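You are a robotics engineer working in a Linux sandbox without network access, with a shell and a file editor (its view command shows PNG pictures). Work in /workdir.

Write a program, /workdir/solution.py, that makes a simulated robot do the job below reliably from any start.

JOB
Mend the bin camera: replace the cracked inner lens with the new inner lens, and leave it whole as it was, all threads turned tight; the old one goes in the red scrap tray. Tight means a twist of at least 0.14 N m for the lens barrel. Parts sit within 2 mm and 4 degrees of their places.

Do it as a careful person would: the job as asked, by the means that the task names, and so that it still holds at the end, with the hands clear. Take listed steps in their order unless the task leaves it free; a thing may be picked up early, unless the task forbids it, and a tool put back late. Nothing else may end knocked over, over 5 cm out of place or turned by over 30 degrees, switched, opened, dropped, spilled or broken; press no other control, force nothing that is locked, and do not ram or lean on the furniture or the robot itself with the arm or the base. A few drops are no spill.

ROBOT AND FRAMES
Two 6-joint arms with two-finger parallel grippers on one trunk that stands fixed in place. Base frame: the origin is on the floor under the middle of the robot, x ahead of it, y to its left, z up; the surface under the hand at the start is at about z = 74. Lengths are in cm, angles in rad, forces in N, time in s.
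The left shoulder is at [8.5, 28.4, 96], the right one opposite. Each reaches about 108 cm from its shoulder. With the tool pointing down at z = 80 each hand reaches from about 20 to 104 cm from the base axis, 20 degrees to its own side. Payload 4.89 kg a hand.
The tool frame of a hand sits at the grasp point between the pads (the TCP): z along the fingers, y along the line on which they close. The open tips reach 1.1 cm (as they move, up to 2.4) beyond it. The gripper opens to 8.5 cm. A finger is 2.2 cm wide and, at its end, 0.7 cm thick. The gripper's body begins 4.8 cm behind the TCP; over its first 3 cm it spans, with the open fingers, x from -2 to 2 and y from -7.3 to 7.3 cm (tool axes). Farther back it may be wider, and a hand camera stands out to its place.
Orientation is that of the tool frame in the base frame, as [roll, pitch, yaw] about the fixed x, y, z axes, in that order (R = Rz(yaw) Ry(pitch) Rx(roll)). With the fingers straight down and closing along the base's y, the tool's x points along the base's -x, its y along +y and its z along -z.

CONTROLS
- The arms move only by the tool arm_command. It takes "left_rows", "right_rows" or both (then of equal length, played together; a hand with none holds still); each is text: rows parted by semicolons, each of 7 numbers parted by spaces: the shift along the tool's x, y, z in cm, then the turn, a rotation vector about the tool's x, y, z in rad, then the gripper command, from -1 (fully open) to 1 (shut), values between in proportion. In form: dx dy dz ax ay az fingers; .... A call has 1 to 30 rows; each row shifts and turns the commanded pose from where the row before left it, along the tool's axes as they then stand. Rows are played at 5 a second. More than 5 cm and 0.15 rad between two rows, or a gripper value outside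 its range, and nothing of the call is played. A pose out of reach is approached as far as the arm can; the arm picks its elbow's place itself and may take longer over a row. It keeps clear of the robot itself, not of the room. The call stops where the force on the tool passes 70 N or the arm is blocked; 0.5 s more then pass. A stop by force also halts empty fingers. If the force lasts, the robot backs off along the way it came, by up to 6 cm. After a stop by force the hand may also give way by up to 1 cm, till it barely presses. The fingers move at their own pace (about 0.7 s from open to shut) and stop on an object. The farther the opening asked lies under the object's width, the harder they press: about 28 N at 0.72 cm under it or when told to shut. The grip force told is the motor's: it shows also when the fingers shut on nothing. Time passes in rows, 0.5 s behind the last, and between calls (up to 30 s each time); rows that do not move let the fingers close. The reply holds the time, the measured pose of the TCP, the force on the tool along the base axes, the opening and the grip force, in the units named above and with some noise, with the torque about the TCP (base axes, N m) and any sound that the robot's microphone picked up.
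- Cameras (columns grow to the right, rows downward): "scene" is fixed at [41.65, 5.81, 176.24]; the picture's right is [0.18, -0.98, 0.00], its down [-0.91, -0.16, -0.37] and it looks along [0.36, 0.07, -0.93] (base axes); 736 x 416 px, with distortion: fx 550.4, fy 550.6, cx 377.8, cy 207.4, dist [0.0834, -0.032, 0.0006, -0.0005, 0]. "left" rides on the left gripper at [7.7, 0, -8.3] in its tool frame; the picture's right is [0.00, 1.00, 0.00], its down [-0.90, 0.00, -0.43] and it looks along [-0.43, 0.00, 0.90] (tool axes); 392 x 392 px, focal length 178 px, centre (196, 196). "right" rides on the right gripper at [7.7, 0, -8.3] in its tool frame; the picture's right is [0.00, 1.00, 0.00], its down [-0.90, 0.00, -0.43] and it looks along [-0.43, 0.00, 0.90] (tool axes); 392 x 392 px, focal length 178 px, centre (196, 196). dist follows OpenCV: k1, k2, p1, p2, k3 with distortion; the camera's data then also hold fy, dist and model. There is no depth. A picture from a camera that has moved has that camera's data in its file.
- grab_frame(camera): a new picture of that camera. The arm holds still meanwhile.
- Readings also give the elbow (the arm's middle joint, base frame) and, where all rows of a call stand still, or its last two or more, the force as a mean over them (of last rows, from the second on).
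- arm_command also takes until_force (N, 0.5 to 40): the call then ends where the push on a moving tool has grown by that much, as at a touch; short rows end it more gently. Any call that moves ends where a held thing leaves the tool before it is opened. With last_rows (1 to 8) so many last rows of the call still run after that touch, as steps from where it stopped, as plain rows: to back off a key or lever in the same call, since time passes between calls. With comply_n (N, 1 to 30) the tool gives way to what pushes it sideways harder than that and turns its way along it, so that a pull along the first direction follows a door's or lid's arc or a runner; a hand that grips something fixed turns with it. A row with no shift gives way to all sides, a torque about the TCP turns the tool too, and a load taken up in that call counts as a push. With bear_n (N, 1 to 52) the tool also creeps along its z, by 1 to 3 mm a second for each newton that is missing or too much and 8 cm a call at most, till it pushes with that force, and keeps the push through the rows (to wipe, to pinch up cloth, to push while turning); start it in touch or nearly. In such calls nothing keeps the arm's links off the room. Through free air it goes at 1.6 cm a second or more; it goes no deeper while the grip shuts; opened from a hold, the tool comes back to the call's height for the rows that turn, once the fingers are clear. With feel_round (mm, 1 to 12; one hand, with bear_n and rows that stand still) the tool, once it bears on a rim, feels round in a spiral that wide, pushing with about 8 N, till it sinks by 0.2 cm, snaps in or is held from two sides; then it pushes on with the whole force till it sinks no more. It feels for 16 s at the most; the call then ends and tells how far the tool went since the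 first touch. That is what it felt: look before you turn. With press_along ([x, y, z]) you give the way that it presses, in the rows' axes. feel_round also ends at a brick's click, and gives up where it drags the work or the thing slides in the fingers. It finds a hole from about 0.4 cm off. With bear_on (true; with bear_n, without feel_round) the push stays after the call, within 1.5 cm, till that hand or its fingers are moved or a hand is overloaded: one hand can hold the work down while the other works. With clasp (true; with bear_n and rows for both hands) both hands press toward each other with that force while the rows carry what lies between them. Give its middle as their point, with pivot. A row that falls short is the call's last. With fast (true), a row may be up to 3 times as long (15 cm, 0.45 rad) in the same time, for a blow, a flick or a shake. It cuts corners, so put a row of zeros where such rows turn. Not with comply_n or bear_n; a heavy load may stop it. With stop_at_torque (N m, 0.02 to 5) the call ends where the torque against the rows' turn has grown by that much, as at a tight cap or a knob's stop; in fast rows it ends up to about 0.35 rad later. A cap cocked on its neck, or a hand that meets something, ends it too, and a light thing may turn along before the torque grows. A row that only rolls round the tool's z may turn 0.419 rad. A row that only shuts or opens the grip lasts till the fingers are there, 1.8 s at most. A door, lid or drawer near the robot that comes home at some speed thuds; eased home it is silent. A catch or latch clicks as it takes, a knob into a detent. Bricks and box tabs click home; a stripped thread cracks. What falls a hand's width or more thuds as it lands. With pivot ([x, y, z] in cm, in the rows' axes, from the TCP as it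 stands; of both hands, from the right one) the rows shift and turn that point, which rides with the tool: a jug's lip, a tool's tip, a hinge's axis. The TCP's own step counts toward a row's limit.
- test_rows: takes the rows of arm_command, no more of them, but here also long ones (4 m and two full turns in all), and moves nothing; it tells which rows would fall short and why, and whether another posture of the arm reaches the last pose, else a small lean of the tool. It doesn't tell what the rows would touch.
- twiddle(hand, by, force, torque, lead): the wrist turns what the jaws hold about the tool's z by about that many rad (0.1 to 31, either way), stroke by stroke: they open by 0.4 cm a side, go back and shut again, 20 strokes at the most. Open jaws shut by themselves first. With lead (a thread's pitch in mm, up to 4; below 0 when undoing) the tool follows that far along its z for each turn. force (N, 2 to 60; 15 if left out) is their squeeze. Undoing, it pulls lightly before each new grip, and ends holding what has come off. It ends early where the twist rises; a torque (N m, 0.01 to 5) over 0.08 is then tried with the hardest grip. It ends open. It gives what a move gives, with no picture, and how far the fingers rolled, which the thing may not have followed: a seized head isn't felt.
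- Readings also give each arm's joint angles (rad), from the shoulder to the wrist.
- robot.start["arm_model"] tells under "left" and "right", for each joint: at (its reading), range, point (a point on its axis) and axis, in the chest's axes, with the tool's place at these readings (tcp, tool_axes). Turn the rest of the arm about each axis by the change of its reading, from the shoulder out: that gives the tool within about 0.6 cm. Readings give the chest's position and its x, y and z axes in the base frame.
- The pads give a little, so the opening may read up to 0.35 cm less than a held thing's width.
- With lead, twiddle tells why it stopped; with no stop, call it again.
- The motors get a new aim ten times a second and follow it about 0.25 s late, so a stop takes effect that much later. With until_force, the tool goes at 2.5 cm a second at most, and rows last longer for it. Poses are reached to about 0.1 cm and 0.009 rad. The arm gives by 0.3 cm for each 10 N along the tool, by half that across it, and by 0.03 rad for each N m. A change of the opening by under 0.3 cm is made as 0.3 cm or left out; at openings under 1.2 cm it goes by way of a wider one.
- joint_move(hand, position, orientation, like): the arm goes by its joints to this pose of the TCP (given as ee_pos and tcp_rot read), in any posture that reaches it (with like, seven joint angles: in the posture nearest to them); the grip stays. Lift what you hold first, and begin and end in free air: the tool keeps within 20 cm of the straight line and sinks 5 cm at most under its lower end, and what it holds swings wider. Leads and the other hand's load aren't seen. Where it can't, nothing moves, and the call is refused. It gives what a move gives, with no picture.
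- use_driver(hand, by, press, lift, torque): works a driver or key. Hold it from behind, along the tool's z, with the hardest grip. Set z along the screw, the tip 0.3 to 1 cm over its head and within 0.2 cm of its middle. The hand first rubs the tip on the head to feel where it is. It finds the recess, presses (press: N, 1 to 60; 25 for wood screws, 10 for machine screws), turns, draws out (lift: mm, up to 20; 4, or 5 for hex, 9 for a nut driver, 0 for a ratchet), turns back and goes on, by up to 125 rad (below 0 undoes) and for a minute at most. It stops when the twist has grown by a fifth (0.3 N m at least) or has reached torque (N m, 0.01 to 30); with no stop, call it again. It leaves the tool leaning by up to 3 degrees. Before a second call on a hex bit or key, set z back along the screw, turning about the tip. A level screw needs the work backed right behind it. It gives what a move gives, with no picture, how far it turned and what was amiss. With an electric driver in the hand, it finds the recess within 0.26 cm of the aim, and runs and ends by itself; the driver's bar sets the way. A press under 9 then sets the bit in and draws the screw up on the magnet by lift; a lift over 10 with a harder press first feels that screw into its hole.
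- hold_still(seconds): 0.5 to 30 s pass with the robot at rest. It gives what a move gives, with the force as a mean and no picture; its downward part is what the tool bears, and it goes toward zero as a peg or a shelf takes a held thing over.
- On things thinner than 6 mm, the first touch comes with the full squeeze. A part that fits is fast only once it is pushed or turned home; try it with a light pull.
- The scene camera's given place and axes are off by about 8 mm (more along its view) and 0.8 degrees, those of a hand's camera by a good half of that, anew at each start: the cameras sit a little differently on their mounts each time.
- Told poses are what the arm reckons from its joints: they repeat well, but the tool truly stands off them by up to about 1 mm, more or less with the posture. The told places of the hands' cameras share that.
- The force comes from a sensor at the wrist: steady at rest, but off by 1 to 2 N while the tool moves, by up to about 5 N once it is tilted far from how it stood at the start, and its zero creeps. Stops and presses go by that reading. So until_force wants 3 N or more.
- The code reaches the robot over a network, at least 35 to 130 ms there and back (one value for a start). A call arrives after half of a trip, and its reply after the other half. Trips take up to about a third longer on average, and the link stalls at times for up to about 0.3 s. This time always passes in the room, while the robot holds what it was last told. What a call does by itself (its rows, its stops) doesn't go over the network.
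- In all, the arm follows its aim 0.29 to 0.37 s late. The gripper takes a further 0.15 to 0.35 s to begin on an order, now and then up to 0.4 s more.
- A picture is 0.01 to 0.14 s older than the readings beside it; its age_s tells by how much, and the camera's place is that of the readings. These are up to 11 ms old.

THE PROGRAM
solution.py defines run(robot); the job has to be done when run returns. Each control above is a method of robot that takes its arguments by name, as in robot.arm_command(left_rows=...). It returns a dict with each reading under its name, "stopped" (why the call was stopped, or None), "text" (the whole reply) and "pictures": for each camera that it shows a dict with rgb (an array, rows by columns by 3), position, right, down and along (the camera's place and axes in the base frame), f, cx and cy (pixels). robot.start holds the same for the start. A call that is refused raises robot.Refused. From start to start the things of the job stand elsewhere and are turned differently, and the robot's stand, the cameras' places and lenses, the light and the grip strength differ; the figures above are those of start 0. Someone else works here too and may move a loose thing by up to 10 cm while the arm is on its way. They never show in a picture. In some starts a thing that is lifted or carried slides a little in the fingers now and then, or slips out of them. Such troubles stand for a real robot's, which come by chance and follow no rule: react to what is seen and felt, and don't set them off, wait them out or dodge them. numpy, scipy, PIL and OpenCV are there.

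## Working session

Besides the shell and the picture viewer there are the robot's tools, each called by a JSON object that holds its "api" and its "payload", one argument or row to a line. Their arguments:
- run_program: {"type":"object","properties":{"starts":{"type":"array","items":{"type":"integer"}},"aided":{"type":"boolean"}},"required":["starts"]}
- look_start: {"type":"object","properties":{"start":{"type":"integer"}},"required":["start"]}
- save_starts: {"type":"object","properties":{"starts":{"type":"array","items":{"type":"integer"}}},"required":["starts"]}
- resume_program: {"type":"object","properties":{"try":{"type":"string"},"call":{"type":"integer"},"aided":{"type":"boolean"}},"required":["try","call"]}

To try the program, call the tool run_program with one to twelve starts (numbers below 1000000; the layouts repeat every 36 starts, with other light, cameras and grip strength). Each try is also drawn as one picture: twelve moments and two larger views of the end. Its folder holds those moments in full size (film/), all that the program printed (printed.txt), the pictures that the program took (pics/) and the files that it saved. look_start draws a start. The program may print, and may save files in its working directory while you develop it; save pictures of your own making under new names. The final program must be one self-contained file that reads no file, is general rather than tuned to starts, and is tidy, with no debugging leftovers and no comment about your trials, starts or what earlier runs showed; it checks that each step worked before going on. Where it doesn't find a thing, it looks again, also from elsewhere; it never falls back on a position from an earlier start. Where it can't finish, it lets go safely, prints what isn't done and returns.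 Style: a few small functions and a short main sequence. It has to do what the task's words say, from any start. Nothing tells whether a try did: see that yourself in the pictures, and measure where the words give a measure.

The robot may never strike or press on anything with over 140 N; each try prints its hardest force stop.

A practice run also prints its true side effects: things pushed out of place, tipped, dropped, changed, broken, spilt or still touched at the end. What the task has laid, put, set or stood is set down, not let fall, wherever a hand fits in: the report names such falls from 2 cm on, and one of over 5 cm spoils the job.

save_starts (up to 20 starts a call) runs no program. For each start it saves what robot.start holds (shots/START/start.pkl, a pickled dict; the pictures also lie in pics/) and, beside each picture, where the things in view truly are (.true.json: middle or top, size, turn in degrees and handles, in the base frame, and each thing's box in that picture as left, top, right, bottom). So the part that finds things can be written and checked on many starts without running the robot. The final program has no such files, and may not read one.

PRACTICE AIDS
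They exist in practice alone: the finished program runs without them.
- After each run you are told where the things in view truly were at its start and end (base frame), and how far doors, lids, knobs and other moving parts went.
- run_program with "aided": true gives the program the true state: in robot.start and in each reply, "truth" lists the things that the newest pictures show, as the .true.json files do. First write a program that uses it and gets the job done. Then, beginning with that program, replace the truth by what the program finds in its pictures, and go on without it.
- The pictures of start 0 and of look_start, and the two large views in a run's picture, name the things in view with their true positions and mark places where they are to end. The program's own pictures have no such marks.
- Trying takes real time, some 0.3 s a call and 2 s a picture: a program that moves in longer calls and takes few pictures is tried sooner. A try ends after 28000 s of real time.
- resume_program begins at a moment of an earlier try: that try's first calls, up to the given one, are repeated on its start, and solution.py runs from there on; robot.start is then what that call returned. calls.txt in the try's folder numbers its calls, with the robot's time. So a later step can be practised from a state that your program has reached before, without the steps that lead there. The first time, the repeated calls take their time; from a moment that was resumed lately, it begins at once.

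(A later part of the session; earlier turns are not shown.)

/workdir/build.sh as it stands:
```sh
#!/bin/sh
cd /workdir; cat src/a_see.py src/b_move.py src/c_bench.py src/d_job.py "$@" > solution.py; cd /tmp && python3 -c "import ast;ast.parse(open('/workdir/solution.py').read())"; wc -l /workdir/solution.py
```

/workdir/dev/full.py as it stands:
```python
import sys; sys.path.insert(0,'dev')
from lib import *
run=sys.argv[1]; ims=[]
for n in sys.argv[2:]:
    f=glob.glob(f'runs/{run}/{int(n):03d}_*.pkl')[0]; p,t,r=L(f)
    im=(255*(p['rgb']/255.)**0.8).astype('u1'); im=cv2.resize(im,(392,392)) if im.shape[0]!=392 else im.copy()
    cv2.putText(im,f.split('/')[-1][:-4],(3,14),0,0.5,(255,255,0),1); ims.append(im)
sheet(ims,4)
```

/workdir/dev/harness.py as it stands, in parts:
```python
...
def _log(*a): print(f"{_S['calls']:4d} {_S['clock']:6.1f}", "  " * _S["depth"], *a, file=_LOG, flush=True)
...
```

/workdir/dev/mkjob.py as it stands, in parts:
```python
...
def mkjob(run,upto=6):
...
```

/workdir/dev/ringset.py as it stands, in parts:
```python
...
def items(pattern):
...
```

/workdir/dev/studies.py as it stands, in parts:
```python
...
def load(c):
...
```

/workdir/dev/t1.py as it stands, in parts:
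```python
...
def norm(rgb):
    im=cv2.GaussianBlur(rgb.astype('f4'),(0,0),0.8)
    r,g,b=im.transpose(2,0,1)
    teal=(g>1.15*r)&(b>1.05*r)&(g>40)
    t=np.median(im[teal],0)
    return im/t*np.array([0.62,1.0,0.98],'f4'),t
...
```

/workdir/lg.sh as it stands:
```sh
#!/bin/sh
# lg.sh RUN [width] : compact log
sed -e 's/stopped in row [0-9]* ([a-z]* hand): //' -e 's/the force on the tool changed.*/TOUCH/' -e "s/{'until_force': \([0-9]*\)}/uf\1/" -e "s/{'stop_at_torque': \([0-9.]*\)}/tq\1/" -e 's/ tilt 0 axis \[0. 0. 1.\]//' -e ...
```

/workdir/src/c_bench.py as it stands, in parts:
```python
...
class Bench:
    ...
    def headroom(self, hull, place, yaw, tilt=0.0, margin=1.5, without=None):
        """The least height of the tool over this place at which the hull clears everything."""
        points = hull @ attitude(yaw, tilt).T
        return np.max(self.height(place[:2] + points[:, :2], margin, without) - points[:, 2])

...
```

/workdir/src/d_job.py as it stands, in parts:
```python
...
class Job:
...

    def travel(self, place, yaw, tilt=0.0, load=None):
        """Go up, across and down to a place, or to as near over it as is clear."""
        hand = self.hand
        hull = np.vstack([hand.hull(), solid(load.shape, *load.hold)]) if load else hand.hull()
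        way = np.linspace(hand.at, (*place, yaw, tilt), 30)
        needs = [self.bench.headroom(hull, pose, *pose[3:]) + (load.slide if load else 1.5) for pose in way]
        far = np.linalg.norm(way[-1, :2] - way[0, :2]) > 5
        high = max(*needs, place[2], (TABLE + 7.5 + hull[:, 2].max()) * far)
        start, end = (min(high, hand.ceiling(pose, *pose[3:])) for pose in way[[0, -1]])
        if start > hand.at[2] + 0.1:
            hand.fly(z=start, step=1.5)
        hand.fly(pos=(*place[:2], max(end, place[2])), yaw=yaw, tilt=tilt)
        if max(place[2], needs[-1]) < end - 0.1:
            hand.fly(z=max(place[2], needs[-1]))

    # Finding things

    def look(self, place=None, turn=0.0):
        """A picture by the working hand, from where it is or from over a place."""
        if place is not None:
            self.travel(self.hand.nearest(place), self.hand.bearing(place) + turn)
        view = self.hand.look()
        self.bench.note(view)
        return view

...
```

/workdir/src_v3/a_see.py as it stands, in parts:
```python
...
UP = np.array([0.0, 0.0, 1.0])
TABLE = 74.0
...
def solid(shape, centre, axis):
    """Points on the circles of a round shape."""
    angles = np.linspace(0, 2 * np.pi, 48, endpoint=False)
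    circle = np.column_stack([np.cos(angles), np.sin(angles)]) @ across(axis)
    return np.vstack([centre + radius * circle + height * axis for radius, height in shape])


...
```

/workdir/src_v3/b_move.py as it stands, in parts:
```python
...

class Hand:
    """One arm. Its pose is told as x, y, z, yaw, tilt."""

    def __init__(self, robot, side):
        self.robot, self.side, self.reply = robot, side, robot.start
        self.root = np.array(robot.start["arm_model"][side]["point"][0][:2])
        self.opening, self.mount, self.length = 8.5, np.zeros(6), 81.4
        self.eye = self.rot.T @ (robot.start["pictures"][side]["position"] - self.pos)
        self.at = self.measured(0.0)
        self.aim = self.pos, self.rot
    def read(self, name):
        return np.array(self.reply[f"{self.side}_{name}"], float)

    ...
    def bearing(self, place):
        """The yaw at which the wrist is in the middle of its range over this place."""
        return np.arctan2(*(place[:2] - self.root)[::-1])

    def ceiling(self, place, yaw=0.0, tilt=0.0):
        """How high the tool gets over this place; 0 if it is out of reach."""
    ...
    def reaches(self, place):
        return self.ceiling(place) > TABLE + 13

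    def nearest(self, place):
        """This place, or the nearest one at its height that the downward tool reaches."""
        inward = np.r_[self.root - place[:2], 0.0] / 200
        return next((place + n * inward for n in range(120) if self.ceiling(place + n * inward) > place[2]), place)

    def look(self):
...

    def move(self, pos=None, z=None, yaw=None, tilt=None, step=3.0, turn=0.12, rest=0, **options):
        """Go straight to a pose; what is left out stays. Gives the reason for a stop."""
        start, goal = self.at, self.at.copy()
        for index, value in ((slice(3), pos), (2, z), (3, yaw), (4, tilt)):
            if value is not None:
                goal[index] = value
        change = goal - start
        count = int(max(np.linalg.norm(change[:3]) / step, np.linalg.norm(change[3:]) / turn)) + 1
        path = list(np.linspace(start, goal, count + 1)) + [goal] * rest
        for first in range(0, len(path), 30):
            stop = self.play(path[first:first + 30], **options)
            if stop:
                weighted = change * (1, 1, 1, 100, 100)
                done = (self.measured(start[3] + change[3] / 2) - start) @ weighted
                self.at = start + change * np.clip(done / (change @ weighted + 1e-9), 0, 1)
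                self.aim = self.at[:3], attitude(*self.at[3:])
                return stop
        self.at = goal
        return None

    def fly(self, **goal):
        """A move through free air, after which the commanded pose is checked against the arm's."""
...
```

```bash
cd /workdir && python3 - <<'EOF'
import json,glob,collections,numpy as np
from PIL import Image
C=collections.defaultdict(list)
for f in glob.glob('shots/*/pics/*.true.json'):
    d=json.load(open(f)); d=d if isinstance(d,list) else d.get('things',d)
    for t in d: C[t['name']].append(t.get('size'))
for k,v in C.items(): print(k,len(v),v[0])
ims=[]
for n in range(0,36,3):
    f=glob.glob(f'shots/{n}/pics/*scene.png')[0]; ims.append(np.array(Image.open(f).convert('RGB').resize((552,312))))
Image.fromarray(np.vstack([np.hstack(ims[r:r+3]) for r in range(0,12,3)])).save('pics/v.png')
EOF
./lg.sh 025_start1042 | sed -n 62,90p; ./lg.sh 025_start1041 | sed -n 40,60p
```

```text
inner lens 108 [3.6, 3.6, 1.7]
light filter 108 [3.6, 3.6, 1.7]
lens barrel 108 [4.6, 4.6, 6.7]
red scrap tray 108 [12.0, 9.0]
scrap tray 54 [13.0, 10.0, 3.0]
leaflet 12 [42.0, 19.3, 26.5]
 130 252.2 > r uf5 [77.46, -5.02, 82.21] F [-0.5, -0.1, 0.2] Mz -0.01 w 6.4 
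 131 252.2 see#25 cracked lens away 0.06 miss 0.11 err [-0.04 -0. 0. ] true [77.5 -5. 80.2]
 132 253.6 close_on r cracked lens
 134 255.4 see#26 cracked lens away 0.07 miss 0.26 err [-0.08 0.05 0. ] true [77.5 -5. 80.2]
 137 260.8 put_down r cracked lens [80.32 -40. ]
 139 265.9 > r uf3 [80.37, -39.98, 77.29] F [-0.2, -0.3, 0.5] Mz 0.01 w 3.59 the force on the tool change 
 141 267.6 see#28 cracked lens away 0.04 miss 0.08 err [-0.03 0. -0.02] true [80.4 -40. 75.3]
 145 272.4 build r
 145 272.4 take_off_barrel r
 145 272.4 seat r new lens
 145 272.4 approach r new lens right
 146 274.0 grasp [89.4 -0.67 76.8 ] yaw-b -0.50 tilt -0.15
 149 279.6 see#30 new lens away 1.36 miss 0.05 err [-0.07 0.01 -0.03] true [88.4 -0.1 74.9]
 150 280.9 grasp [88.17 -0.08 76.8 ] yaw-b -0.50 tilt -0.15
 152 282.3 see#31 new lens away 0.01 miss 0.04 err [-0.08 0.02 -0.03] true [88.4 -0.1 74.9]
 154 286.4 > r uf5 [88.17, -0.04, 76.77] F [-0.6, -0.3, 0.3] Mz 0.0 w 6.4 
 155 287.6 close_on r new lens
 156 289.5 put_down r new lens [60. -32.] -0.15
 162 302.9 > r uf3 [59.98, -32.11, 76.82] F [0.3, -0.5, 1.0] Mz 0.02 w 3.59 the force on the tool change 
 165 307.2 approach r new lens right
 165 307.2 study r new lens
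 184 350.8 = #38 miss 0.19 err [-0.03 0.02 -0.03] true [60. -31.9 74.9] 
 185 353.8 grasp [59.97 -31.88 76.92] yaw-b 0.00 tilt 0.00
 188 359.8 see#39 new lens away 0.12 miss 0.09 err [-0.14 -0.01 -0.03] true [60. -31.9 74.9]
 190 363.6 > r uf5 [59.87, -31.9, 76.86] F [-0.1, 0.2, -0.3] Mz 0.01 w 6.4 
 191 363.6 see#40 new lens away 0.04 miss 0.09 err [-0.1 -0. -0.03] true [60. -31.9 74.9]
 192 364.9 close_on r new lens
 194 366.9 see#41 new lens away 0.10 miss 0.28 err [-0.05 0.01 -0.03] true [60. -32. 74.9]
 194 366.9 lower_on r new lens [77.47 -4.97 80.2 ] 0.48
  96 196.4 > r uf5 [87.44, -4.9, 84.78] F [-0.8, -0.3, 0.7] Mz 0.0 w 6.36 
  97 196.4 see#17 outer lens away 0.03 miss 0.06 err [-0.08 0.06 0. ] true [87.5 -5. 82.8]
  98 197.7 close_on r outer lens
 100 200.0 see#18 outer lens away 0.08 miss 0.26 err [-0.07 -0.02 0. ] true [87.5 -5. 82.8]
 100 200.0 put_down r outer lens [75. -15.]
 102 204.2 > r  [78.98, -11.71, 87.07] F [0.3, -0.7, -0.2] Mz 0.01 w 1.72 the held thing left the tool ['heard: thud']
 102 204.2 !! Mishap the held thing left the tool; the commanded pose is now the measured one
 102 204.2 free_hand r
 106 210.0 take_stock r
 106 210.0 study r outer lens
 126 253.4 = #25 miss 0.38 err [-0.11 0.01 0.13] true [72.4 -9.6 74.9] tilt 180 axis [0.2 0.27 -0.94] 
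 126 253.4 in_place r iris ring
 129 263.3 see#26 iris ring away 0.03 miss 0.03 err [-0. 0.08 0. ] true [87.5 -5. 81.5]
 131 269.3 see#27 iris ring away 0.03 miss 0.13 err [-0.05 0.07 0. ] true [87.5 -5. 81.5]
 131 269.3 take_off_rings r
 131 269.3 set_aside r iris ring
 131 269.3 approach r iris ring right
 132 270.5 grasp [87.47 -4.92 83.55] yaw-b 0.00 tilt 0.00
 135 275.2 see#28 iris ring away 0.04 miss 0.11 err [-0.01 0.06 0. ] true [87.5 -5. 81.5]
 137 278.7 > r uf5 [87.51, -4.93, 83.48] F [-0.2, -0.8, 0.5] Mz -0.01 w 6.45 
 138 278.7 see#29 iris ring away 0.03 miss 0.09 err [-0.01 0.03 0. ] true [87.5 -5. 81.5]
```

View /workdir/pics/v.png

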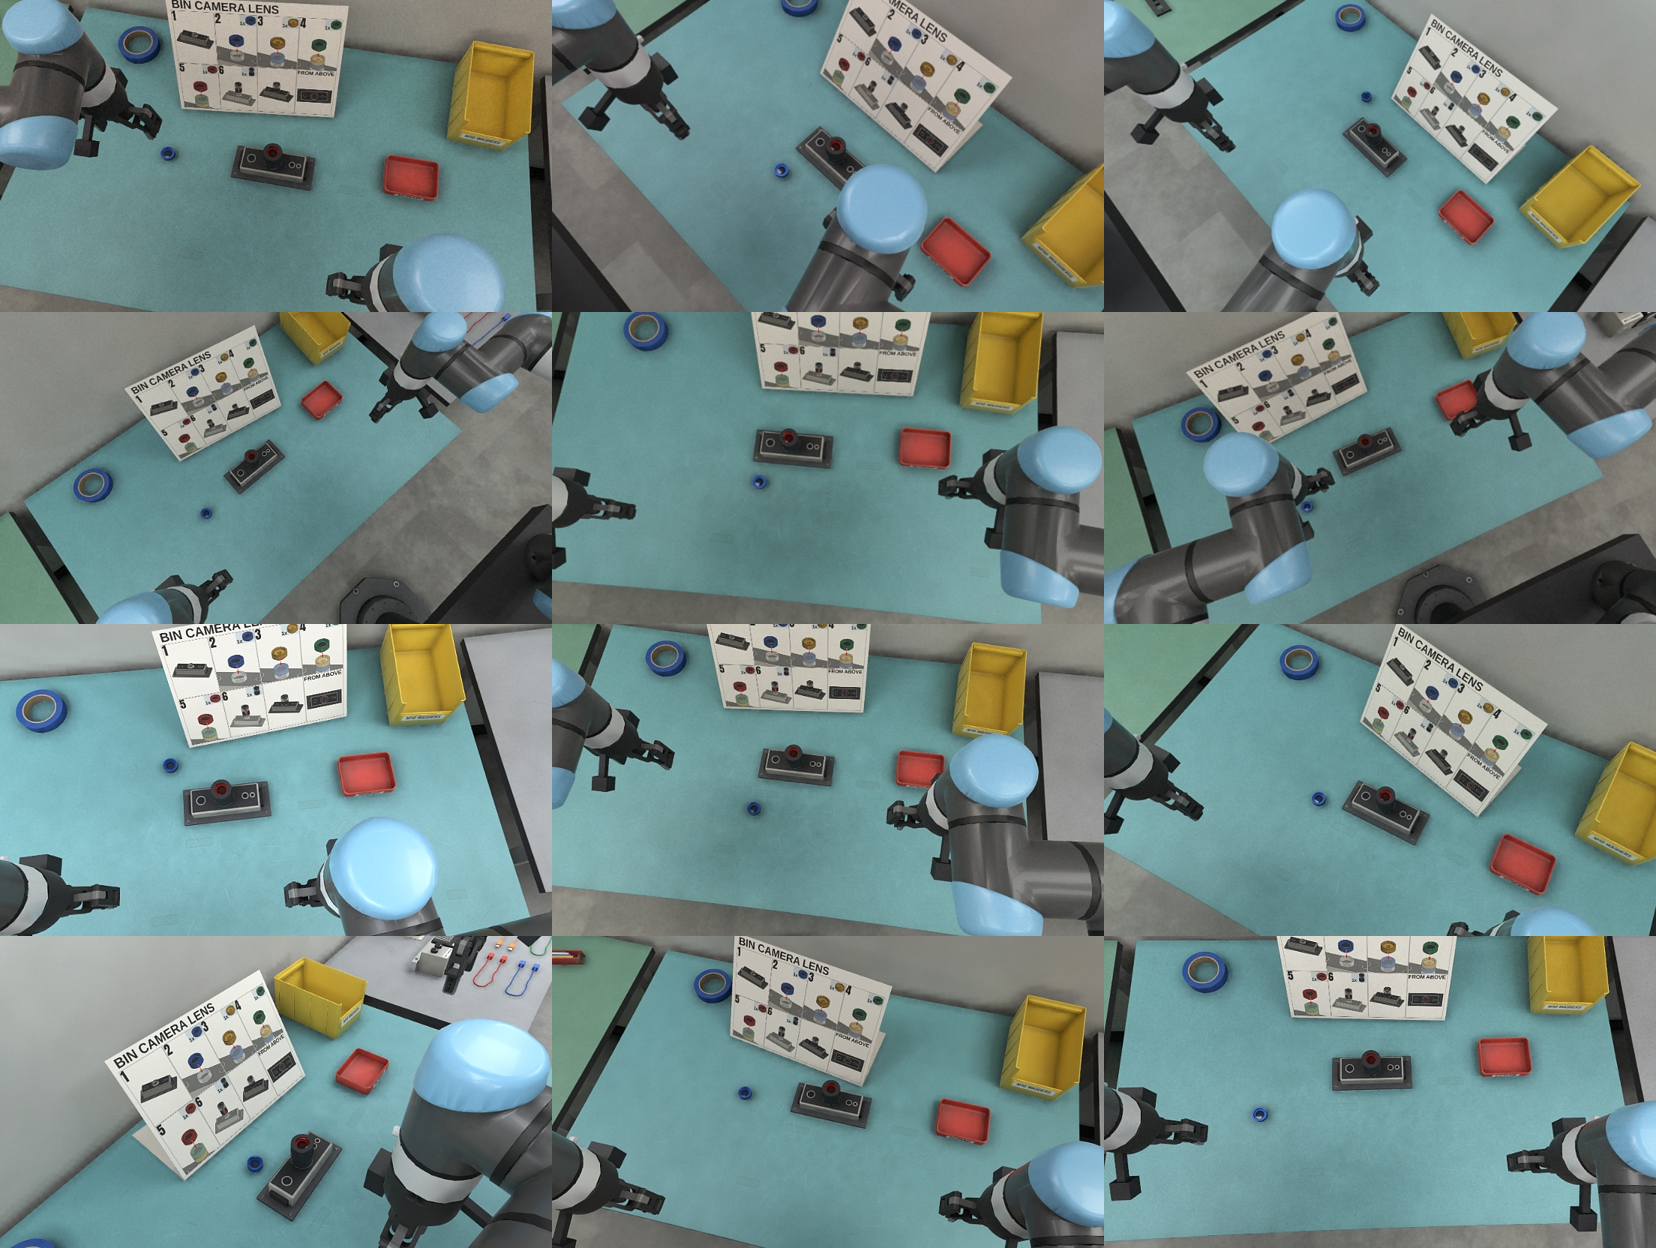

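```bash
cd /workdir && ./lg.sh 020_start17 | grep -n -B3 -A14 "study l light" | head -60; python3 dev/full.py 020_start17 60 61 62 63; python3 - <<'EOF'
import pickle,glob,numpy as np
for n in range(59,66):
    f=glob.glob(f'/workdir/runs/020_start17/{n:03d}_*.pkl')[0]; r=pickle.load(open(f,'rb')); s=r['state']
    print(n,r['side'],s['left_ee_pos'],s['left_tcp_rot'],s['left_elbow'],s['right_ee_pos'],[ (t['centre'],t.get('turn')) for t in r['truth'] if t['name']=='leaflet'])
EOF
```

```text
130- 251 475.7 !! Mishap the held thing left the tool; the commanded pose is now the measured one
131- 251 475.7 free_hand l
132- 255 481.4 take_stock l
133: 255 481.4 study l light filter
134- 285 553.6 = #70 miss 0.07 err [-0.02 -0.03 -0.03] true [45.7 30.5 74.9] 
135- 285 553.6 in_place l outer lens
136- 288 563.1 see#71 outer lens away 0.06 miss 0.10 err [-0.04 -0.02 0. ] true [72.5 10. 82.8]
137- 290 569.1 see#72 outer lens away 0.10 miss 0.06 err [-0.02 -0.1 0. ] true [72.5 10. 82.8]
138- 290 569.1 build l
139- 290 569.1 take_off_barrel l
140- 290 569.1 seat l light filter
141- 290 569.1 approach l light filter left
142- 291 570.9 grasp [45.68 30.47 76.92] yaw-b 0.00 tilt 0.00
143- 294 576.5 see#73 light filter away 0.01 miss 0.05 err [-0.02 -0.01 -0.03] true [45.7 30.5 74.9]
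144- 296 580.4 > l uf5 [45.72, 30.46, 76.9] F [1.3, -0.2, 1.6] Mz 0.02 w 6.44 
145- 297 580.4 see#74 light filter away 0.01 miss 0.05 err [-0.02 -0.03 -0.03] true [45.7 30.5 74.9]
146- 298 581.8 close_on l light filter
147- 300 583.6 see#75 light filter away 0.03 miss 0.18 err [0. -0.01 -0.03] true [45.7 30.5 74.9] tilt 1 axis [0. 0. 1.]
59 left [60.04, 19.98, 76.88] [-3.142, -0.002, 1.955] [28.29, 37.79, 132.0] [45.03, -48.03, 104.97] [([95.9, 8.4, 87.3], None)]
60 left [60.08, 19.84, 95.98] [3.14, -0.002, 2.752] [17.19, 39.5, 136.9] [45.03, -48.03, 104.97] [([95.9, 8.4, 87.3], None)]
61 left [93.78, 22.37, 91.75] [3.142, 0.0, 2.922] [45.99, 38.51, 109.79] [45.04, -48.02, 104.97] [([96.9, 8.5, 87.3], None)]
62 left [93.79, 22.43, 91.6] [-3.14, 0.0, -1.263] [46.01, 38.49, 110.01] [45.03, -48.03, 104.97] [([98.9, 9.6, 87.3], None)]
63 left [93.81, 22.41, 91.57] [-3.14, 0.002, 0.822] [46.21, 38.51, 109.3] [45.03, -48.03, 104.97] [([99.0, 9.6, 87.3], None)]
64 left [60.06, 19.95, 95.99] [-3.141, -0.007, -1.429] [17.11, 39.61, 137.0] [45.03, -48.03, 104.97] [([99.0, 9.6, 87.3], None)]
65 left [46.01, 29.99, 91.58] [-3.14, 0.002, 2.852] [3.5, 41.19, 138.41] [45.03, -48.03, 104.97] []
```

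View /workdir/pics/v.png

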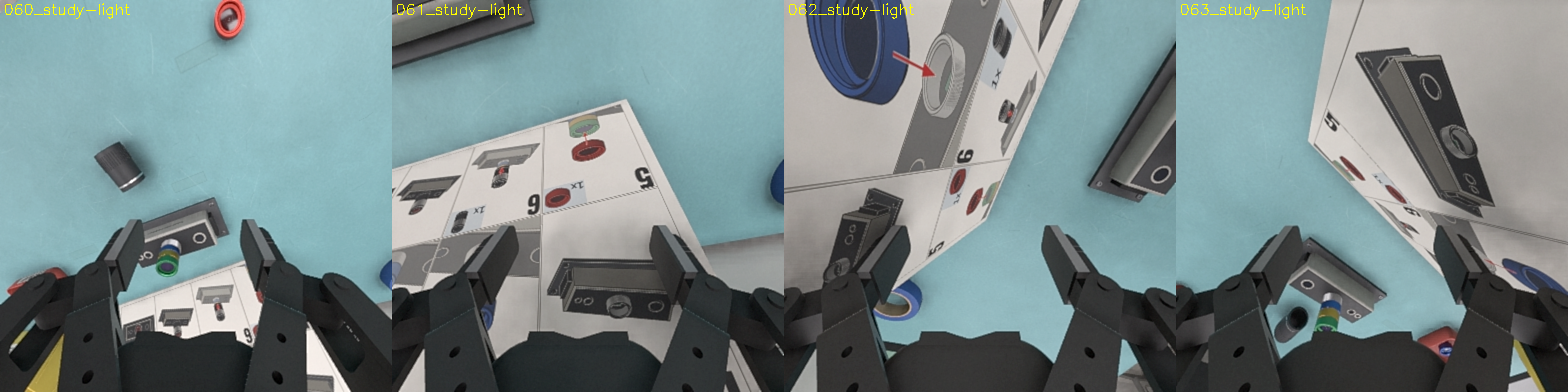

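```bash
cd /workdir && python3 - <<'EOF'
p='src/b_move.py'; s=open(p).read()
old='''class Hand:
    """One arm.'''
new='''def line(start, goal, step, turn=0.12):
    """Poses from one to another, no more than a step and a turn apart."""
    change = goal - start
    return np.linspace(start, goal, int(max(np.linalg.norm(change[:3]) / step, np.linalg.norm(change[3:]) / turn)) + 2)


class Hand:
    """One arm.'''
assert old in s; s=s.replace(old,new)
old='''    def nearest(self, place):
        """This place, or the nearest one at its height that the downward tool reaches."""
        inward = np.r_[self.root - place[:2], 0.0] / 200
        return next((place + n * inward for n in range(120) if self.ceiling(place + n * inward) > place[2]), place)
'''
new='''    def nearest(self, place, least=lambda spot: 0.0):
        """This place, or the nearest one at its height that the downward tool reaches, and the least height over it."""
        spots = place + np.outer(np.linspace(0, 0.6, 120), np.r_[self.root - place[:2], 0.0])
        return next((spot for spot in spots if self.ceiling(spot) > max(place[2], least(spot))), place)
'''
assert old in s; s=s.replace(old,new)
old='''    def move(self, pos=None, z=None, yaw=None, tilt=None, step=3.0, turn=0.12, rest=0, **options):
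        """Go straight to a pose; what is left out stays. Gives the reason for a stop."""'''
new='''    def move(self, pos=None, z=None, yaw=None, tilt=None, via=(), step=3.0, turn=0.12, rest=0, **options):
        """Go to a pose, straight or by way of others; what is left out stays. Gives the reason for a stop."""'''
assert old in s; s=s.replace(old,new)
old='''        change = goal - start
        count = int(max(np.linalg.norm(change[:3]) / step, np.linalg.norm(change[3:]) / turn)) + 1
        path = list(np.linspace(start, goal, count + 1)) + [goal] * rest
'''
new='''        change, path = goal - start, [start]
        for pose in (*via, goal, *[goal] * rest):
            path.extend(line(path[-1], pose, step, turn)[1:])
'''
assert old in s; s=s.replace(old,new)
open(p,'w').write(s)

p='src/d_job.py'; s=open(p).read()
a=s.index('    def travel(self'); b=s.index('    # Finding things')
s=s[:a]+'''    def travel(self, place, yaw, tilt=0.0, load=None):
        """Go up, across and down to a place, or to as near over it as is clear. A load is kept low."""
        hand, hull = self.hand, self.hand.hull()
        way = line(hand.at, np.r_[place, yaw, tilt], 2.5)
        room, ride, slope = 1.5, 7.5, 0.0
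        if load:
            hull = np.vstack([hull, solid(load.shape, *load.hold)])
            room, ride, slope = load.slide, load.slide + 2.0, 3.0
            way[1:-1, 2] = way[:, 2].min()
        needs = np.array([self.bench.headroom(hull, pose, *pose[3:]) + room for pose in way])
        needs[-1] = end = max(needs[-1], place[2])
        if np.linalg.norm(way[-1, :2] - way[0, :2]) > 5:
            needs = np.maximum(needs, TABLE + ride + hull[:, 2].max())
        for row, pose in enumerate(way):
            apart = np.maximum(abs(np.arange(len(way)) - row) - 1, 0)
            pose[2] = max(pose[2], min(max(needs - slope * apart), hand.ceiling(pose, *pose[3:])))
        if way[0, 2] > hand.at[2] + 0.1:
            hand.fly(z=way[0, 2], step=1.5)
        hand.fly(pos=way[-1, :3], yaw=yaw, tilt=tilt, via=way[1:-1], step=4.0)
        if end < way[-1, 2] - 0.1:
            hand.fly(z=end)

'''+s[b:]
old='''        """A picture by the working hand, from where it is or from over a place."""
        if place is not None:
            self.travel(self.hand.nearest(place), self.hand.bearing(place) + turn)
        view = self.hand.look()
'''
new='''        """A picture by the working hand, from where it is or from as near a place as it can turn round."""
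        hand, hull = self.hand, self.hand.hull()
        if place is not None:
            place = hand.nearest(place, lambda spot: max(self.bench.headroom(hull, spot, yaw) for yaw in range(6)))
            self.travel(place, hand.bearing(place) + turn)
        view = hand.look()
'''
assert old in s; s=s.replace(old,new)
open(p,'w').write(s)
EOF
cat >> dev/harness.py <<'EOF'
_near = Hand.nearest
def _near2(self, place, *a):
    r = _near(self, place, *a); d = np.linalg.norm(r - _near(self, place))
    if d > 0.3: _log("SHY %.1f" % d, place)
    return r
Hand.nearest = _near2
EOF
cat ms2.sh; cat > dev/trav.py <<'EOF'
import sys; sys.path.insert(0,'dev')
from mkjob import *
job=mkjob('025_start1038',14); b=job.bench; h=job.hand=job.hands[0]
job.barrel.centre=np.array([75,15,77.35]); job.barrel.fitted=False; job.new.centre=np.array([85,39,74.9])
def play(path,**k):
    print('call',len(path)); P=np.array(path); print(P[:,:4]); d=np.diff(P,axis=0); print('max',np.linalg.norm(d[:,:3],axis=1).max(),np.linalg.norm(d[:,3:],axis=1).max())
h.play=play; h.fly=lambda **k:h.move(**k)
f=job.rings[-1]; f.hold=(np.array([0,0,2.05]),-UP)
h.at=np.array([87.5,15,86.15,h.bearing(np.array([87.5,15])),0]); h.opening=0
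t=time.time(); job.travel(np.array([75,5,78.75]),h.bearing(np.array([75,5])),0,f); print(time.time()-t)
h.at[2]=76.9
job.travel(np.array([87.5,15,87.05]),h.bearing(np.array([87.5,15]))+1,0,f)
f.hold=None; h.opening=8.5; hull=h.hull()
for p in ([87.5,15,92],[93,25,90],[100,25,90],[85,39,90],[90,-5,90]):
    t=time.time(); p=np.array(p,float); print(p,h.nearest(p),h.nearest(p,lambda s:max(b.headroom(hull,s,y) for y in range(6))),time.time()-t)
EOF
python3 dev/trav.py
```

```text
#!/bin/sh
for d in /workdir/runs/$1_*; do b=$(basename $d); o=$(/workdir/lg.sh $b 170 | grep -E "DROP|!!|= #|held thing left the tool;  |OFF|Error|away inf" | grep -v "dev drop" | grep -v ",.*,.*,.*,.*," | grep -v "Mishap the held" | sed -e 's/err \[[^]]*\]//' -e 's/F \[.*the held thing left the tool;/SLIP/' | head -${2:-14}); [ -n "$o" ] && echo "== $b" && echo "$o"; done; true
call 3
[[87.5  15.   86.15 -0.32]
 [87.5  15.   87.28 -0.32]
 [87.5  15.   88.41 -0.32]]
max 1.1312499999999943 0.0
call 9
[[87.5  15.   88.41 -0.32]
 [85.94 13.75 88.41 -0.34]
 [84.38 12.5  88.41 -0.36]
 [82.81 11.25 88.41 -0.38]
 [81.25 10.   87.96 -0.41]
 [79.69  8.75 85.49 -0.43]
 [78.12  7.5  83.99 -0.45]
 [76.56  6.25 81.01 -0.47]
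 [75.    5.   81.01 -0.49]]
max 3.5853216382913335 0.021537791373385795
0.015185356140136719
call 4
[[75.    5.   76.9  -0.49]
 [75.    5.   78.27 -0.49]
 [75.    5.   79.64 -0.49]
 [75.    5.   81.01 -0.49]]
max 1.3708333333333371 0.0
call 11
[[75.    5.   81.01 -0.49]
 [76.25  6.   82.51 -0.37]
 [77.5   7.   82.51 -0.26]
 [78.75  8.   82.51 -0.14]
 [80.    9.   82.84 -0.02]
 [81.25 10.   85.41  0.09]
 [82.5  11.   88.41  0.21]
 [83.75 12.   88.41  0.33]
 [85.   13.   88.41  0.45]
 [86.25 14.   88.41  0.56]
 [87.5  15.   88.41  0.68]]
max 3.400367627183861 0.11723023309870867
[87.5 15.  92. ] [87.5 15.  92. ] [87.5 15.  92. ] 0.007229804992675781
[93. 25. 90.] [93. 25. 90.] [93. 25. 90.] 0.006989717483520508
[100.  25.  90.] [94.79 25.94 90.  ] [94.79 25.94 90.  ] 0.09508657455444336
[85. 39. 90.] [85. 39. 90.] [85. 39. 90.] 0.008847236633300781
[90. -5. 90.] [84.49 -1.92 90.  ] [84.49 -1.92 90.  ] 0.10962176322937012
```

```bash
cd /workdir && sed -i 's/OFF|Error/OFF|SHY|Error/' ms2.sh && ./build.sh dev/harness.py
```

```text
1148 /workdir/solution.py
```

{"api": "run_program", "payload": {
  "starts": [1038,1043,1044,1045,1046,1047,1048,1049,1050,1051,1052,1053],
  "aided": true
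}}

```text
start 1038: the program ran to its end; ended at 653 s after 348 calls; force stops 0; side effects: none; picture: runs/026_start1038/film.png
truly, at the start (base frame, cm): inner lens middle [85.1, 39.0, 74.9], turned 66.0 degrees; light filter middle [87.5, 15.0, 84.1], turned -90.0 degrees; lens barrel middle [87.5, 15.0, 82.0], turned -90.0 degrees; red scrap tray top [90.5, -20.0, 74.4], turned 90.0 degrees; scrap tray middle [90.5, -20.0, 75.5], turned -90.0 degrees
truly, at the end (base frame, cm): light filter middle [87.5, 15.0, 84.1], turned 92.0 degrees; lens barrel middle [87.5, 15.0, 82.0], turned -177.0 degrees; cracked inner lens middle [90.4, -20.0, 75.3], turned -56.0 degrees; red scrap tray top [90.5, -20.0, 74.4], turned 90.0 degrees
The new lens is fitted, the barrel is tight and the cracked lens is in the tray.

start 1043: the program ran to its end; ended at 488 s after 281 calls; force stops 0; side effects: none; picture: runs/026_start1043/film.png
truly, at the start (base frame, cm): inner lens middle [65.9, 19.6, 74.9], turned -52.0 degrees; light filter middle [82.5, 0.0, 84.1], turned -90.0 degrees; lens barrel middle [82.5, 0.0, 82.0], turned -90.0 degrees; red scrap tray top [85.5, -35.0, 74.4], turned 90.0 degrees; scrap tray middle [85.5, -35.0, 75.5], turned -90.0 degrees
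truly, at the end (base frame, cm): inner lens middle [82.5, 0.1, 80.2], turned -69.0 degrees; light filter middle [82.5, 0.0, 84.1], turned -99.0 degrees; lens barrel middle [82.5, 0.0, 82.0], turned 126.0 degrees; cracked inner lens middle [85.4, -35.0, 75.3], turned -114.0 degrees; red scrap tray top [85.5, -35.0, 74.4], turned 90.0 degrees
The new lens is fitted, the barrel is tight and the cracked lens is in the tray.

start 1044: the program ran to its end; ended at 611 s after 321 calls; force stops 0; side effects: none; picture: runs/026_start1044/film.png
truly, at the start (base frame, cm): inner lens middle [76.2, 42.9, 74.9], turned 66.0 degrees; light filter middle [77.5, 15.0, 84.1], turned -90.0 degrees; lens barrel middle [77.5, 15.0, 82.0], turned -90.0 degrees; red scrap tray top [80.5, -20.0, 74.4], turned 90.0 degrees; scrap tray middle [80.5, -20.0, 75.5], turned -90.0 degrees
truly, at the end (base frame, cm): light filter middle [77.5, 15.1, 84.1], turned -113.0 degrees; lens barrel middle [77.5, 15.0, 82.0], turned 127.0 degrees; cracked inner lens middle [80.3, -20.0, 75.3], turned -44.0 degrees; red scrap tray top [80.5, -20.0, 74.4], turned 90.0 degrees
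The new lens is fitted, the barrel is tight and the cracked lens is in the tray.

start 1045: the program ran to its end; ended at 557 s after 303 calls; force stops 0; side effects: none; picture: runs/026_start1045/film.png
truly, at the start (base frame, cm): inner lens middle [83.9, 16.3, 74.9], turned 56.0 degrees; light filter middle [72.5, 10.0, 84.1], turned -90.0 degrees; lens barrel middle [72.5, 10.0, 82.0], turned -90.0 degrees; red scrap tray top [75.5, -25.0, 74.4], turned 90.0 degrees; scrap tray middle [75.5, -25.0, 75.5], turned -90.0 degrees
truly, at the end (base frame, cm): light filter middle [72.5, 10.0, 84.1], turned -79.0 degrees; lens barrel middle [72.5, 10.0, 82.0], turned 123.0 degrees; cracked inner lens middle [75.4, -25.1, 75.3], turned -114.0 degrees; red scrap tray top [75.5, -25.0, 74.4], turned 90.0 degrees
The new lens is fitted, the barrel is tight and the cracked lens is in the tray.

start 1046: the program ran to its end; ended at 606 s after 316 calls; force stops 0; side effects: none; picture: runs/026_start1046/film.png
truly, at the start (base frame, cm): inner lens middle [95.7, 33.8, 74.9], turned 104.0 degrees; light filter middle [82.5, 15.0, 84.1], turned -90.0 degrees; lens barrel middle [82.5, 15.0, 82.0], turned -90.0 degrees; red scrap tray top [85.5, -20.0, 74.4], turned 90.0 degrees
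truly, at the end (base frame, cm): light filter middle [82.5, 15.0, 84.1], turned -95.0 degrees; lens barrel middle [82.5, 15.0, 82.0], turned 126.0 degrees; cracked inner lens middle [85.2, -20.1, 75.3], turned -79.0 degrees; red scrap tray top [85.5, -20.0, 74.4], turned 90.0 degrees
The new lens is fitted, the barrel is tight and the cracked lens is in the tray.

start 1047: the program ran to its end; ended at 565 s after 297 calls; force stops 0; side effects: none; picture: runs/026_start1047/film.png
truly, at the start (base frame, cm): inner lens middle [61.3, 18.3, 74.9], turned 69.0 degrees; light filter middle [72.5, 10.0, 84.1], turned -90.0 degrees; lens barrel middle [72.5, 10.0, 82.0], turned -90.0 degrees; red scrap tray top [75.5, -25.0, 74.4], turned 90.0 degrees; scrap tray middle [75.5, -25.0, 75.5], turned -90.0 degrees
truly, at the end (base frame, cm): light filter middle [72.5, 10.0, 84.1], turned -79.0 degrees; lens barrel middle [72.5, 10.0, 82.0], turned 122.0 degrees; cracked inner lens middle [75.4, -25.0, 75.3], turned -114.0 degrees; red scrap tray top [75.5, -25.0, 74.4], turned 90.0 degrees
The new lens is fitted, the barrel is tight and the cracked lens is in the tray.

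start 1048: the program ran to its end; ended at 559 s after 310 calls; force stops 0; side effects: none; picture: runs/026_start1048/film.png
truly, at the start (base frame, cm): inner lens middle [72.2, 18.7, 74.9], turned -22.0 degrees; light filter middle [77.5, 0.0, 84.1], turned -90.0 degrees; lens barrel middle [77.5, 0.0, 82.0], turned -90.0 degrees; red scrap tray top [80.5, -35.0, 74.4], turned 90.0 degrees; scrap tray middle [80.5, -35.0, 75.5], turned -90.0 degrees
truly, at the end (base frame, cm): inner lens middle [77.5, 0.0, 80.2], turned -35.0 degrees; light filter middle [77.5, 0.0, 84.1], turned -101.0 degrees; lens barrel middle [77.5, 0.0, 82.0], turned 58.0 degrees; cracked inner lens middle [80.5, -35.0, 75.3], turned -115.0 degrees; red scrap tray top [80.5, -35.0, 74.4], turned 90.0 degrees
The new lens is fitted, the barrel is tight and the cracked lens is in the tray.

start 1049: the program ran to its end; ended at 895 s after 455 calls; force stops 0; side effects: none; picture: runs/026_start1049/film.png
truly, at the start (base frame, cm): inner lens middle [75.9, 31.5, 74.9], turned 87.0 degrees; light filter middle [72.5, 15.0, 84.1], turned -90.0 degrees; lens barrel middle [72.5, 15.0, 82.0], turned -90.0 degrees; red scrap tray top [75.5, -20.0, 74.4], turned 90.0 degrees; scrap tray middle [75.5, -20.0, 75.5], turned -90.0 degrees
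truly, at the end (base frame, cm): light filter middle [72.4, 15.0, 84.1], turned 81.0 degrees; lens barrel middle [72.5, 15.0, 82.0], turned -125.0 degrees; cracked inner lens middle [75.4, -20.1, 75.3], turned -147.0 degrees; red scrap tray top [75.5, -20.0, 74.4], turned 90.0 degrees
The new lens is fitted, the barrel is tight and the cracked lens is in the tray.

start 1050: the program ran to its end; ended at 607 s after 313 calls; force stops 0; side effects: none; picture: runs/026_start1050/film.png
truly, at the start (base frame, cm): inner lens middle [93.0, 25.1, 74.9], turned 6.0 degrees; light filter middle [82.5, 10.0, 84.1], turned -90.0 degrees; lens barrel middle [82.5, 10.0, 82.0], turned -90.0 degrees; red scrap tray top [85.5, -25.0, 74.4], turned 90.0 degrees; scrap tray middle [85.5, -25.0, 75.5], turned -90.0 degrees
truly, at the end (base frame, cm): light filter middle [82.5, 10.0, 84.1], turned -113.0 degrees; lens barrel middle [82.5, 10.0, 82.0], turned 125.0 degrees; cracked inner lens middle [85.3, -25.0, 75.3], turned -161.0 degrees; red scrap tray top [85.5, -25.0, 74.4], turned 90.0 degrees
The new lens is fitted, the barrel is tight and the cracked lens is in the tray.

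start 1051: the program ran to its end; ended at 773 s after 391 calls; force stops 0; side effects: none; picture: runs/026_start1051/film.png
truly, at the start (base frame, cm): inner lens middle [87.0, -12.3, 74.9], turned -100.0 degrees; light filter middle [77.5, -5.0, 84.1], turned -90.0 degrees; lens barrel middle [77.5, -5.0, 82.0], turned -90.0 degrees; red scrap tray top [80.5, -40.0, 74.4], turned 90.0 degrees; scrap tray middle [80.5, -40.0, 75.5], turned -90.0 degrees
truly, at the end (base frame, cm): light filter middle [77.5, -5.0, 84.1], turned -56.0 degrees; lens barrel middle [77.5, -5.0, 82.0], turned 123.0 degrees; cracked inner lens middle [80.2, -40.0, 75.3], turned -115.0 degrees; red scrap tray top [80.5, -40.0, 74.4], turned 90.0 degrees
The new lens is fitted, the barrel is tight and the cracked lens is in the tray.

start 1052: the program ran to its end; ended at 555 s after 297 calls; force stops 0; side effects: none; picture: runs/026_start1052/film.png
truly, at the start (base frame, cm): inner lens middle [63.4, 6.2, 74.9], turned -30.0 degrees; light filter middle [77.5, 0.0, 84.1], turned -90.0 degrees; lens barrel middle [77.5, 0.0, 82.0], turned -90.0 degrees; red scrap tray top [80.5, -35.0, 74.4], turned 90.0 degrees; scrap tray middle [80.5, -35.0, 75.5], turned -90.0 degrees
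truly, at the end (base frame, cm): light filter middle [77.5, 0.0, 84.1], turned -136.0 degrees; lens barrel middle [77.5, 0.0, 82.0], turned 124.0 degrees; cracked inner lens middle [80.3, -35.0, 75.3], turned -115.0 degrees; red scrap tray top [80.5, -35.0, 74.4], turned 90.0 degrees
The new lens is fitted, the barrel is tight and the cracked lens is in the tray.

start 1053: the program ran to its end; ended at 650 s after 336 calls; force stops 0; side effects: none; picture: runs/026_start1053/film.png
truly, at the start (base frame, cm): inner lens middle [85.1, 27.7, 74.9], turned 45.0 degrees; light filter middle [87.5, 5.0, 84.1], turned -90.0 degrees; lens barrel middle [87.5, 5.0, 82.0], turned -90.0 degrees; red scrap tray top [90.5, -30.0, 74.4], turned 90.0 degrees; scrap tray middle [90.5, -30.0, 75.5], turned -90.0 degrees
truly, at the end (base frame, cm): light filter middle [87.5, 5.1, 84.1], turned -102.0 degrees; lens barrel middle [87.5, 5.0, 82.0], turned 132.0 degrees; cracked inner lens middle [90.4, -30.0, 75.3], turned -122.0 degrees; red scrap tray top [90.5, -30.0, 74.4], turned 90.0 degrees
The new lens is fitted, the barrel is tight and the cracked lens is in the tray.
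```

```bash
cd /workdir; ./ms2.sh 026 30; grep -h "Mz" runs/026_*/log.txt | grep -c . ; for r in 1038 1048 1049; do echo $r; ./lg.sh 026_start$r | tail -16; done
```

```text
== 026_start1038
  55 123.2 see#6 lens barrel away inf miss 2.10  true [87.5 15. 88.1] UNKNOWN
  55 123.2 !! Mishap the lens barrel has slid too far in the fingers
  84 180.1 = #13 miss 0.72  true [75.1 15.1 77.4] 
== 026_start1044
 321 611.2 OFF 0.46 cm 0.011 rad
== 026_start1048
  55 119.6 see#6 lens barrel away inf miss 1.79  true [77.5 0. 90. ] UNKNOWN
  55 119.6 !! Mishap the lens barrel has slid too far in the fingers
  85 181.1 = #13 miss 0.67  true [65.1 -0.1 77.4] 
== 026_start1049
 175 359.3 = #37 miss 0.07  true [74. -1.3 74.9] 
 314 592.4 = #73 miss 0.42  true [64.5 15. 77.4] 
 343 654.6 = #82 miss 0.44  true [64.5 15. 77.4] tilt 0 axis [-0. -0. 1.] 
 379 732.5 = #89 miss 0.39  true [53. 15.1 77.4] 
== 026_start1051
 125 257.1 = #25 miss 0.27  true [63.1 -1.4 74.9] tilt 180 axis [0.05 -0.09 -0.99] 
 224 422.4 = #54 miss 0.21  true [63.1 -1.4 74.9] tilt 180 axis [0.09 -0.01 -1. ] 
 261 507.7 = #61 miss 0.42  true [62.6 16.6 75.8] tilt 90 axis [0.69 -0.72 0.08] 
 295 585.7 = #68 miss 0.13  true [62.5 17.5 74.9] 
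== 026_start1052
 297 554.9 OFF 0.40 cm 0.007 rad
== 026_start1053
 144 279.7 OFF 0.42 cm 0.007 rad
 278 513.4 = #64 miss 0.42  true [76. 4.9 77.4] 
 336 649.6 OFF 0.72 cm 0.016 rad
445
1038
 297 532.6 close_on l lens barrel
 299 534.5 see#69 lens barrel away 0.05 miss 0.21 err [-0.02 -0.04 -0.05] true [75.1 15.1 77.4]
 299 534.5 lower_on l lens barrel [87.49 14.95 82.5 ] 2.08
 302 541.7 see#70 lens barrel away 0.05 miss 0.09 err [-0.04 -0.02 0.04] true [87.5 15. 91.8]
 302 541.7 hold [-0.05 -0.03 2.07]
 305 551.8 > l uf4 [87.51, 14.93, 84.44] F [0.0, -0.4, 0.0] Mz 0.01 w 4.59 TOUCH
 309 562.9 > l tq0.1 [87.51, 14.99, 84.38] F [-0.9, 2.2, 0.3] Mz 0.03 w 4.59 
 315 577.9 > l tq0.1 [87.47, 14.96, 84.32] F [0.5, -0.8, 2.1] Mz 0.03 w 4.56 
 321 593.8 > l tq0.1 [87.49, 14.97, 84.21] F [0.4, -0.8, -0.4] Mz 0.04 w 4.49 
 327 608.6 > l tq0.1 [87.44, 14.94, 84.17] F [2.7, -4.2, 0.0] Mz 0.03 w 4.49 
 333 623.9 > l tq0.1 [87.53, 15.0, 84.06] F [3.5, -1.6, 1.6] Mz 0.05 w 4.56 
 339 635.4 > l tq0.1 [87.49, 14.95, 84.05] F [0.6, -0.2, 0.5] Mz -0.15 w 4.59 the torque grew by the amount  
 344 641.7 see#71 lens barrel away 0.07 miss 0.18 err [0.05 -0.02 0. ] true [87.5 15. 82. ]
 344 641.7 withdraw l
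 344 641.7 free_hand l
 348 653.0 END real 388 {'inner lens': ([87.5, 15.0, 80.2], 0), 'iris ring': ([87.5, 14.9, 81.5], 0), 'light filter': ([87.5, 15.0, 84.1], 0), 'lens barrel': ([87.5, 15.0
1048
 257 437.4 close_on r lens barrel
 259 439.3 see#60 lens barrel away 0.03 miss 0.13 err [-0.08 0.01 -0.05] true [65.1 -0.1 77.4]
 259 439.3 lower_on r lens barrel [77.44 0.03 82.5 ] 2.93
 262 446.1 see#61 lens barrel away 0.05 miss 0.06 err [-0.07 0.05 -0.01] true [77.5 -0.1 91.8]
 262 446.1 hold [-0.03 0.01 2.03]
 265 456.1 > r uf4 [77.52, 0.03, 84.48] F [-0.1, -0.2, -0.1] Mz 0.01 w 4.56 the force on the tool change 
 269 467.8 > r tq0.1 [77.5, 0.07, 84.42] F [-2.0, -0.8, -0.5] Mz 0.01 w 4.56 
 275 484.2 > r tq0.1 [77.43, -0.02, 84.4] F [2.2, -1.5, 2.7] Mz 0.02 w 4.6 
 281 498.9 > r tq0.1 [77.46, 0.04, 84.3] F [-0.2, -0.5, 2.9] Mz 0.03 w 4.6 
 287 513.9 > r tq0.1 [77.45, 0.01, 84.1] F [-4.0, -2.4, -0.5] Mz 0.03 w 4.52 
 293 528.3 > r tq0.1 [77.46, 0.02, 84.07] F [-0.4, 0.1, 0.0] Mz 0.01 w 4.44 
 299 539.1 > r tq0.1 [77.46, 0.04, 84.09] F [0.0, -0.2, 0.2] Mz -0.11 w 4.52 the torque grew by the amount 
 306 547.9 see#62 lens barrel away 0.03 miss 0.37 err [-0.08 0.05 0. ] true [77.5 0. 82. ]
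 306 547.9 withdraw r
 306 547.9 free_hand r
 310 559.4 END real 362 {'inner lens': ([77.5, 0.0, 80.2], 0), 'light filter': ([77.5, 0.0, 84.1], 0), 'lens barrel': ([77.5, 0.0, 82.0], 0), 'red scrap tray': ([80.5, -3
1049
 402 770.4 close_on l lens barrel
 404 772.8 see#96 lens barrel away 0.06 miss 0.09 err [-0.04 0.03 -0.05] true [60. 15. 77.4]
 404 772.8 lower_on l lens barrel [72.47 14.97 82.5 ] 2.01
 407 780.0 see#97 lens barrel away 0.03 miss 0.09 err [-0. -0.1 -0.03] true [72.4 15. 91.9]
 407 780.0 hold [0.06 -0.04 2.06]
 410 790.2 > l uf4 [72.48, 15.0, 84.47] F [0.5, -0.1, 0.1] Mz 0.02 w 4.56 TOUCH
 414 801.2 > l tq0.1 [72.49, 14.98, 84.44] F [5.4, -0.5, -0.4] Mz 0.04 w 4.56 
 420 816.6 > l tq0.1 [72.53, 14.99, 84.36] F [2.0, 1.7, -0.1] Mz 0.04 w 4.51 
 426 832.0 > l tq0.1 [72.44, 14.97, 84.2] F [-1.9, -1.8, -0.1] Mz 0.04 w 4.44 
 432 847.7 > l tq0.1 [72.49, 14.97, 84.16] F [1.8, 2.3, -0.6] Mz 0.05 w 4.51 
 438 863.5 > l tq0.1 [72.52, 14.99, 84.1] F [-0.2, -0.3, -0.8] Mz 0.04 w 4.56 
 444 875.0 > l tq0.1 [72.52, 15.03, 84.12] F [0.4, 0.4, -0.4] Mz -0.09 w 4.6 the torque grew by the amount  
 451 884.6 see#98 lens barrel away 0.04 miss 0.25 err [0.01 -0.02 0. ] true [72.5 15. 82. ]
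 451 884.6 withdraw l
 451 884.6 free_hand l
 455 895.3 END real 494 {'inner lens': ([72.5, 15.0, 80.2], 0), 'light filter': ([72.4, 15.0, 84.1], 0), 'lens barrel': ([72.5, 15.0, 82.0], 0), 'cracked inner lens': ([7
```

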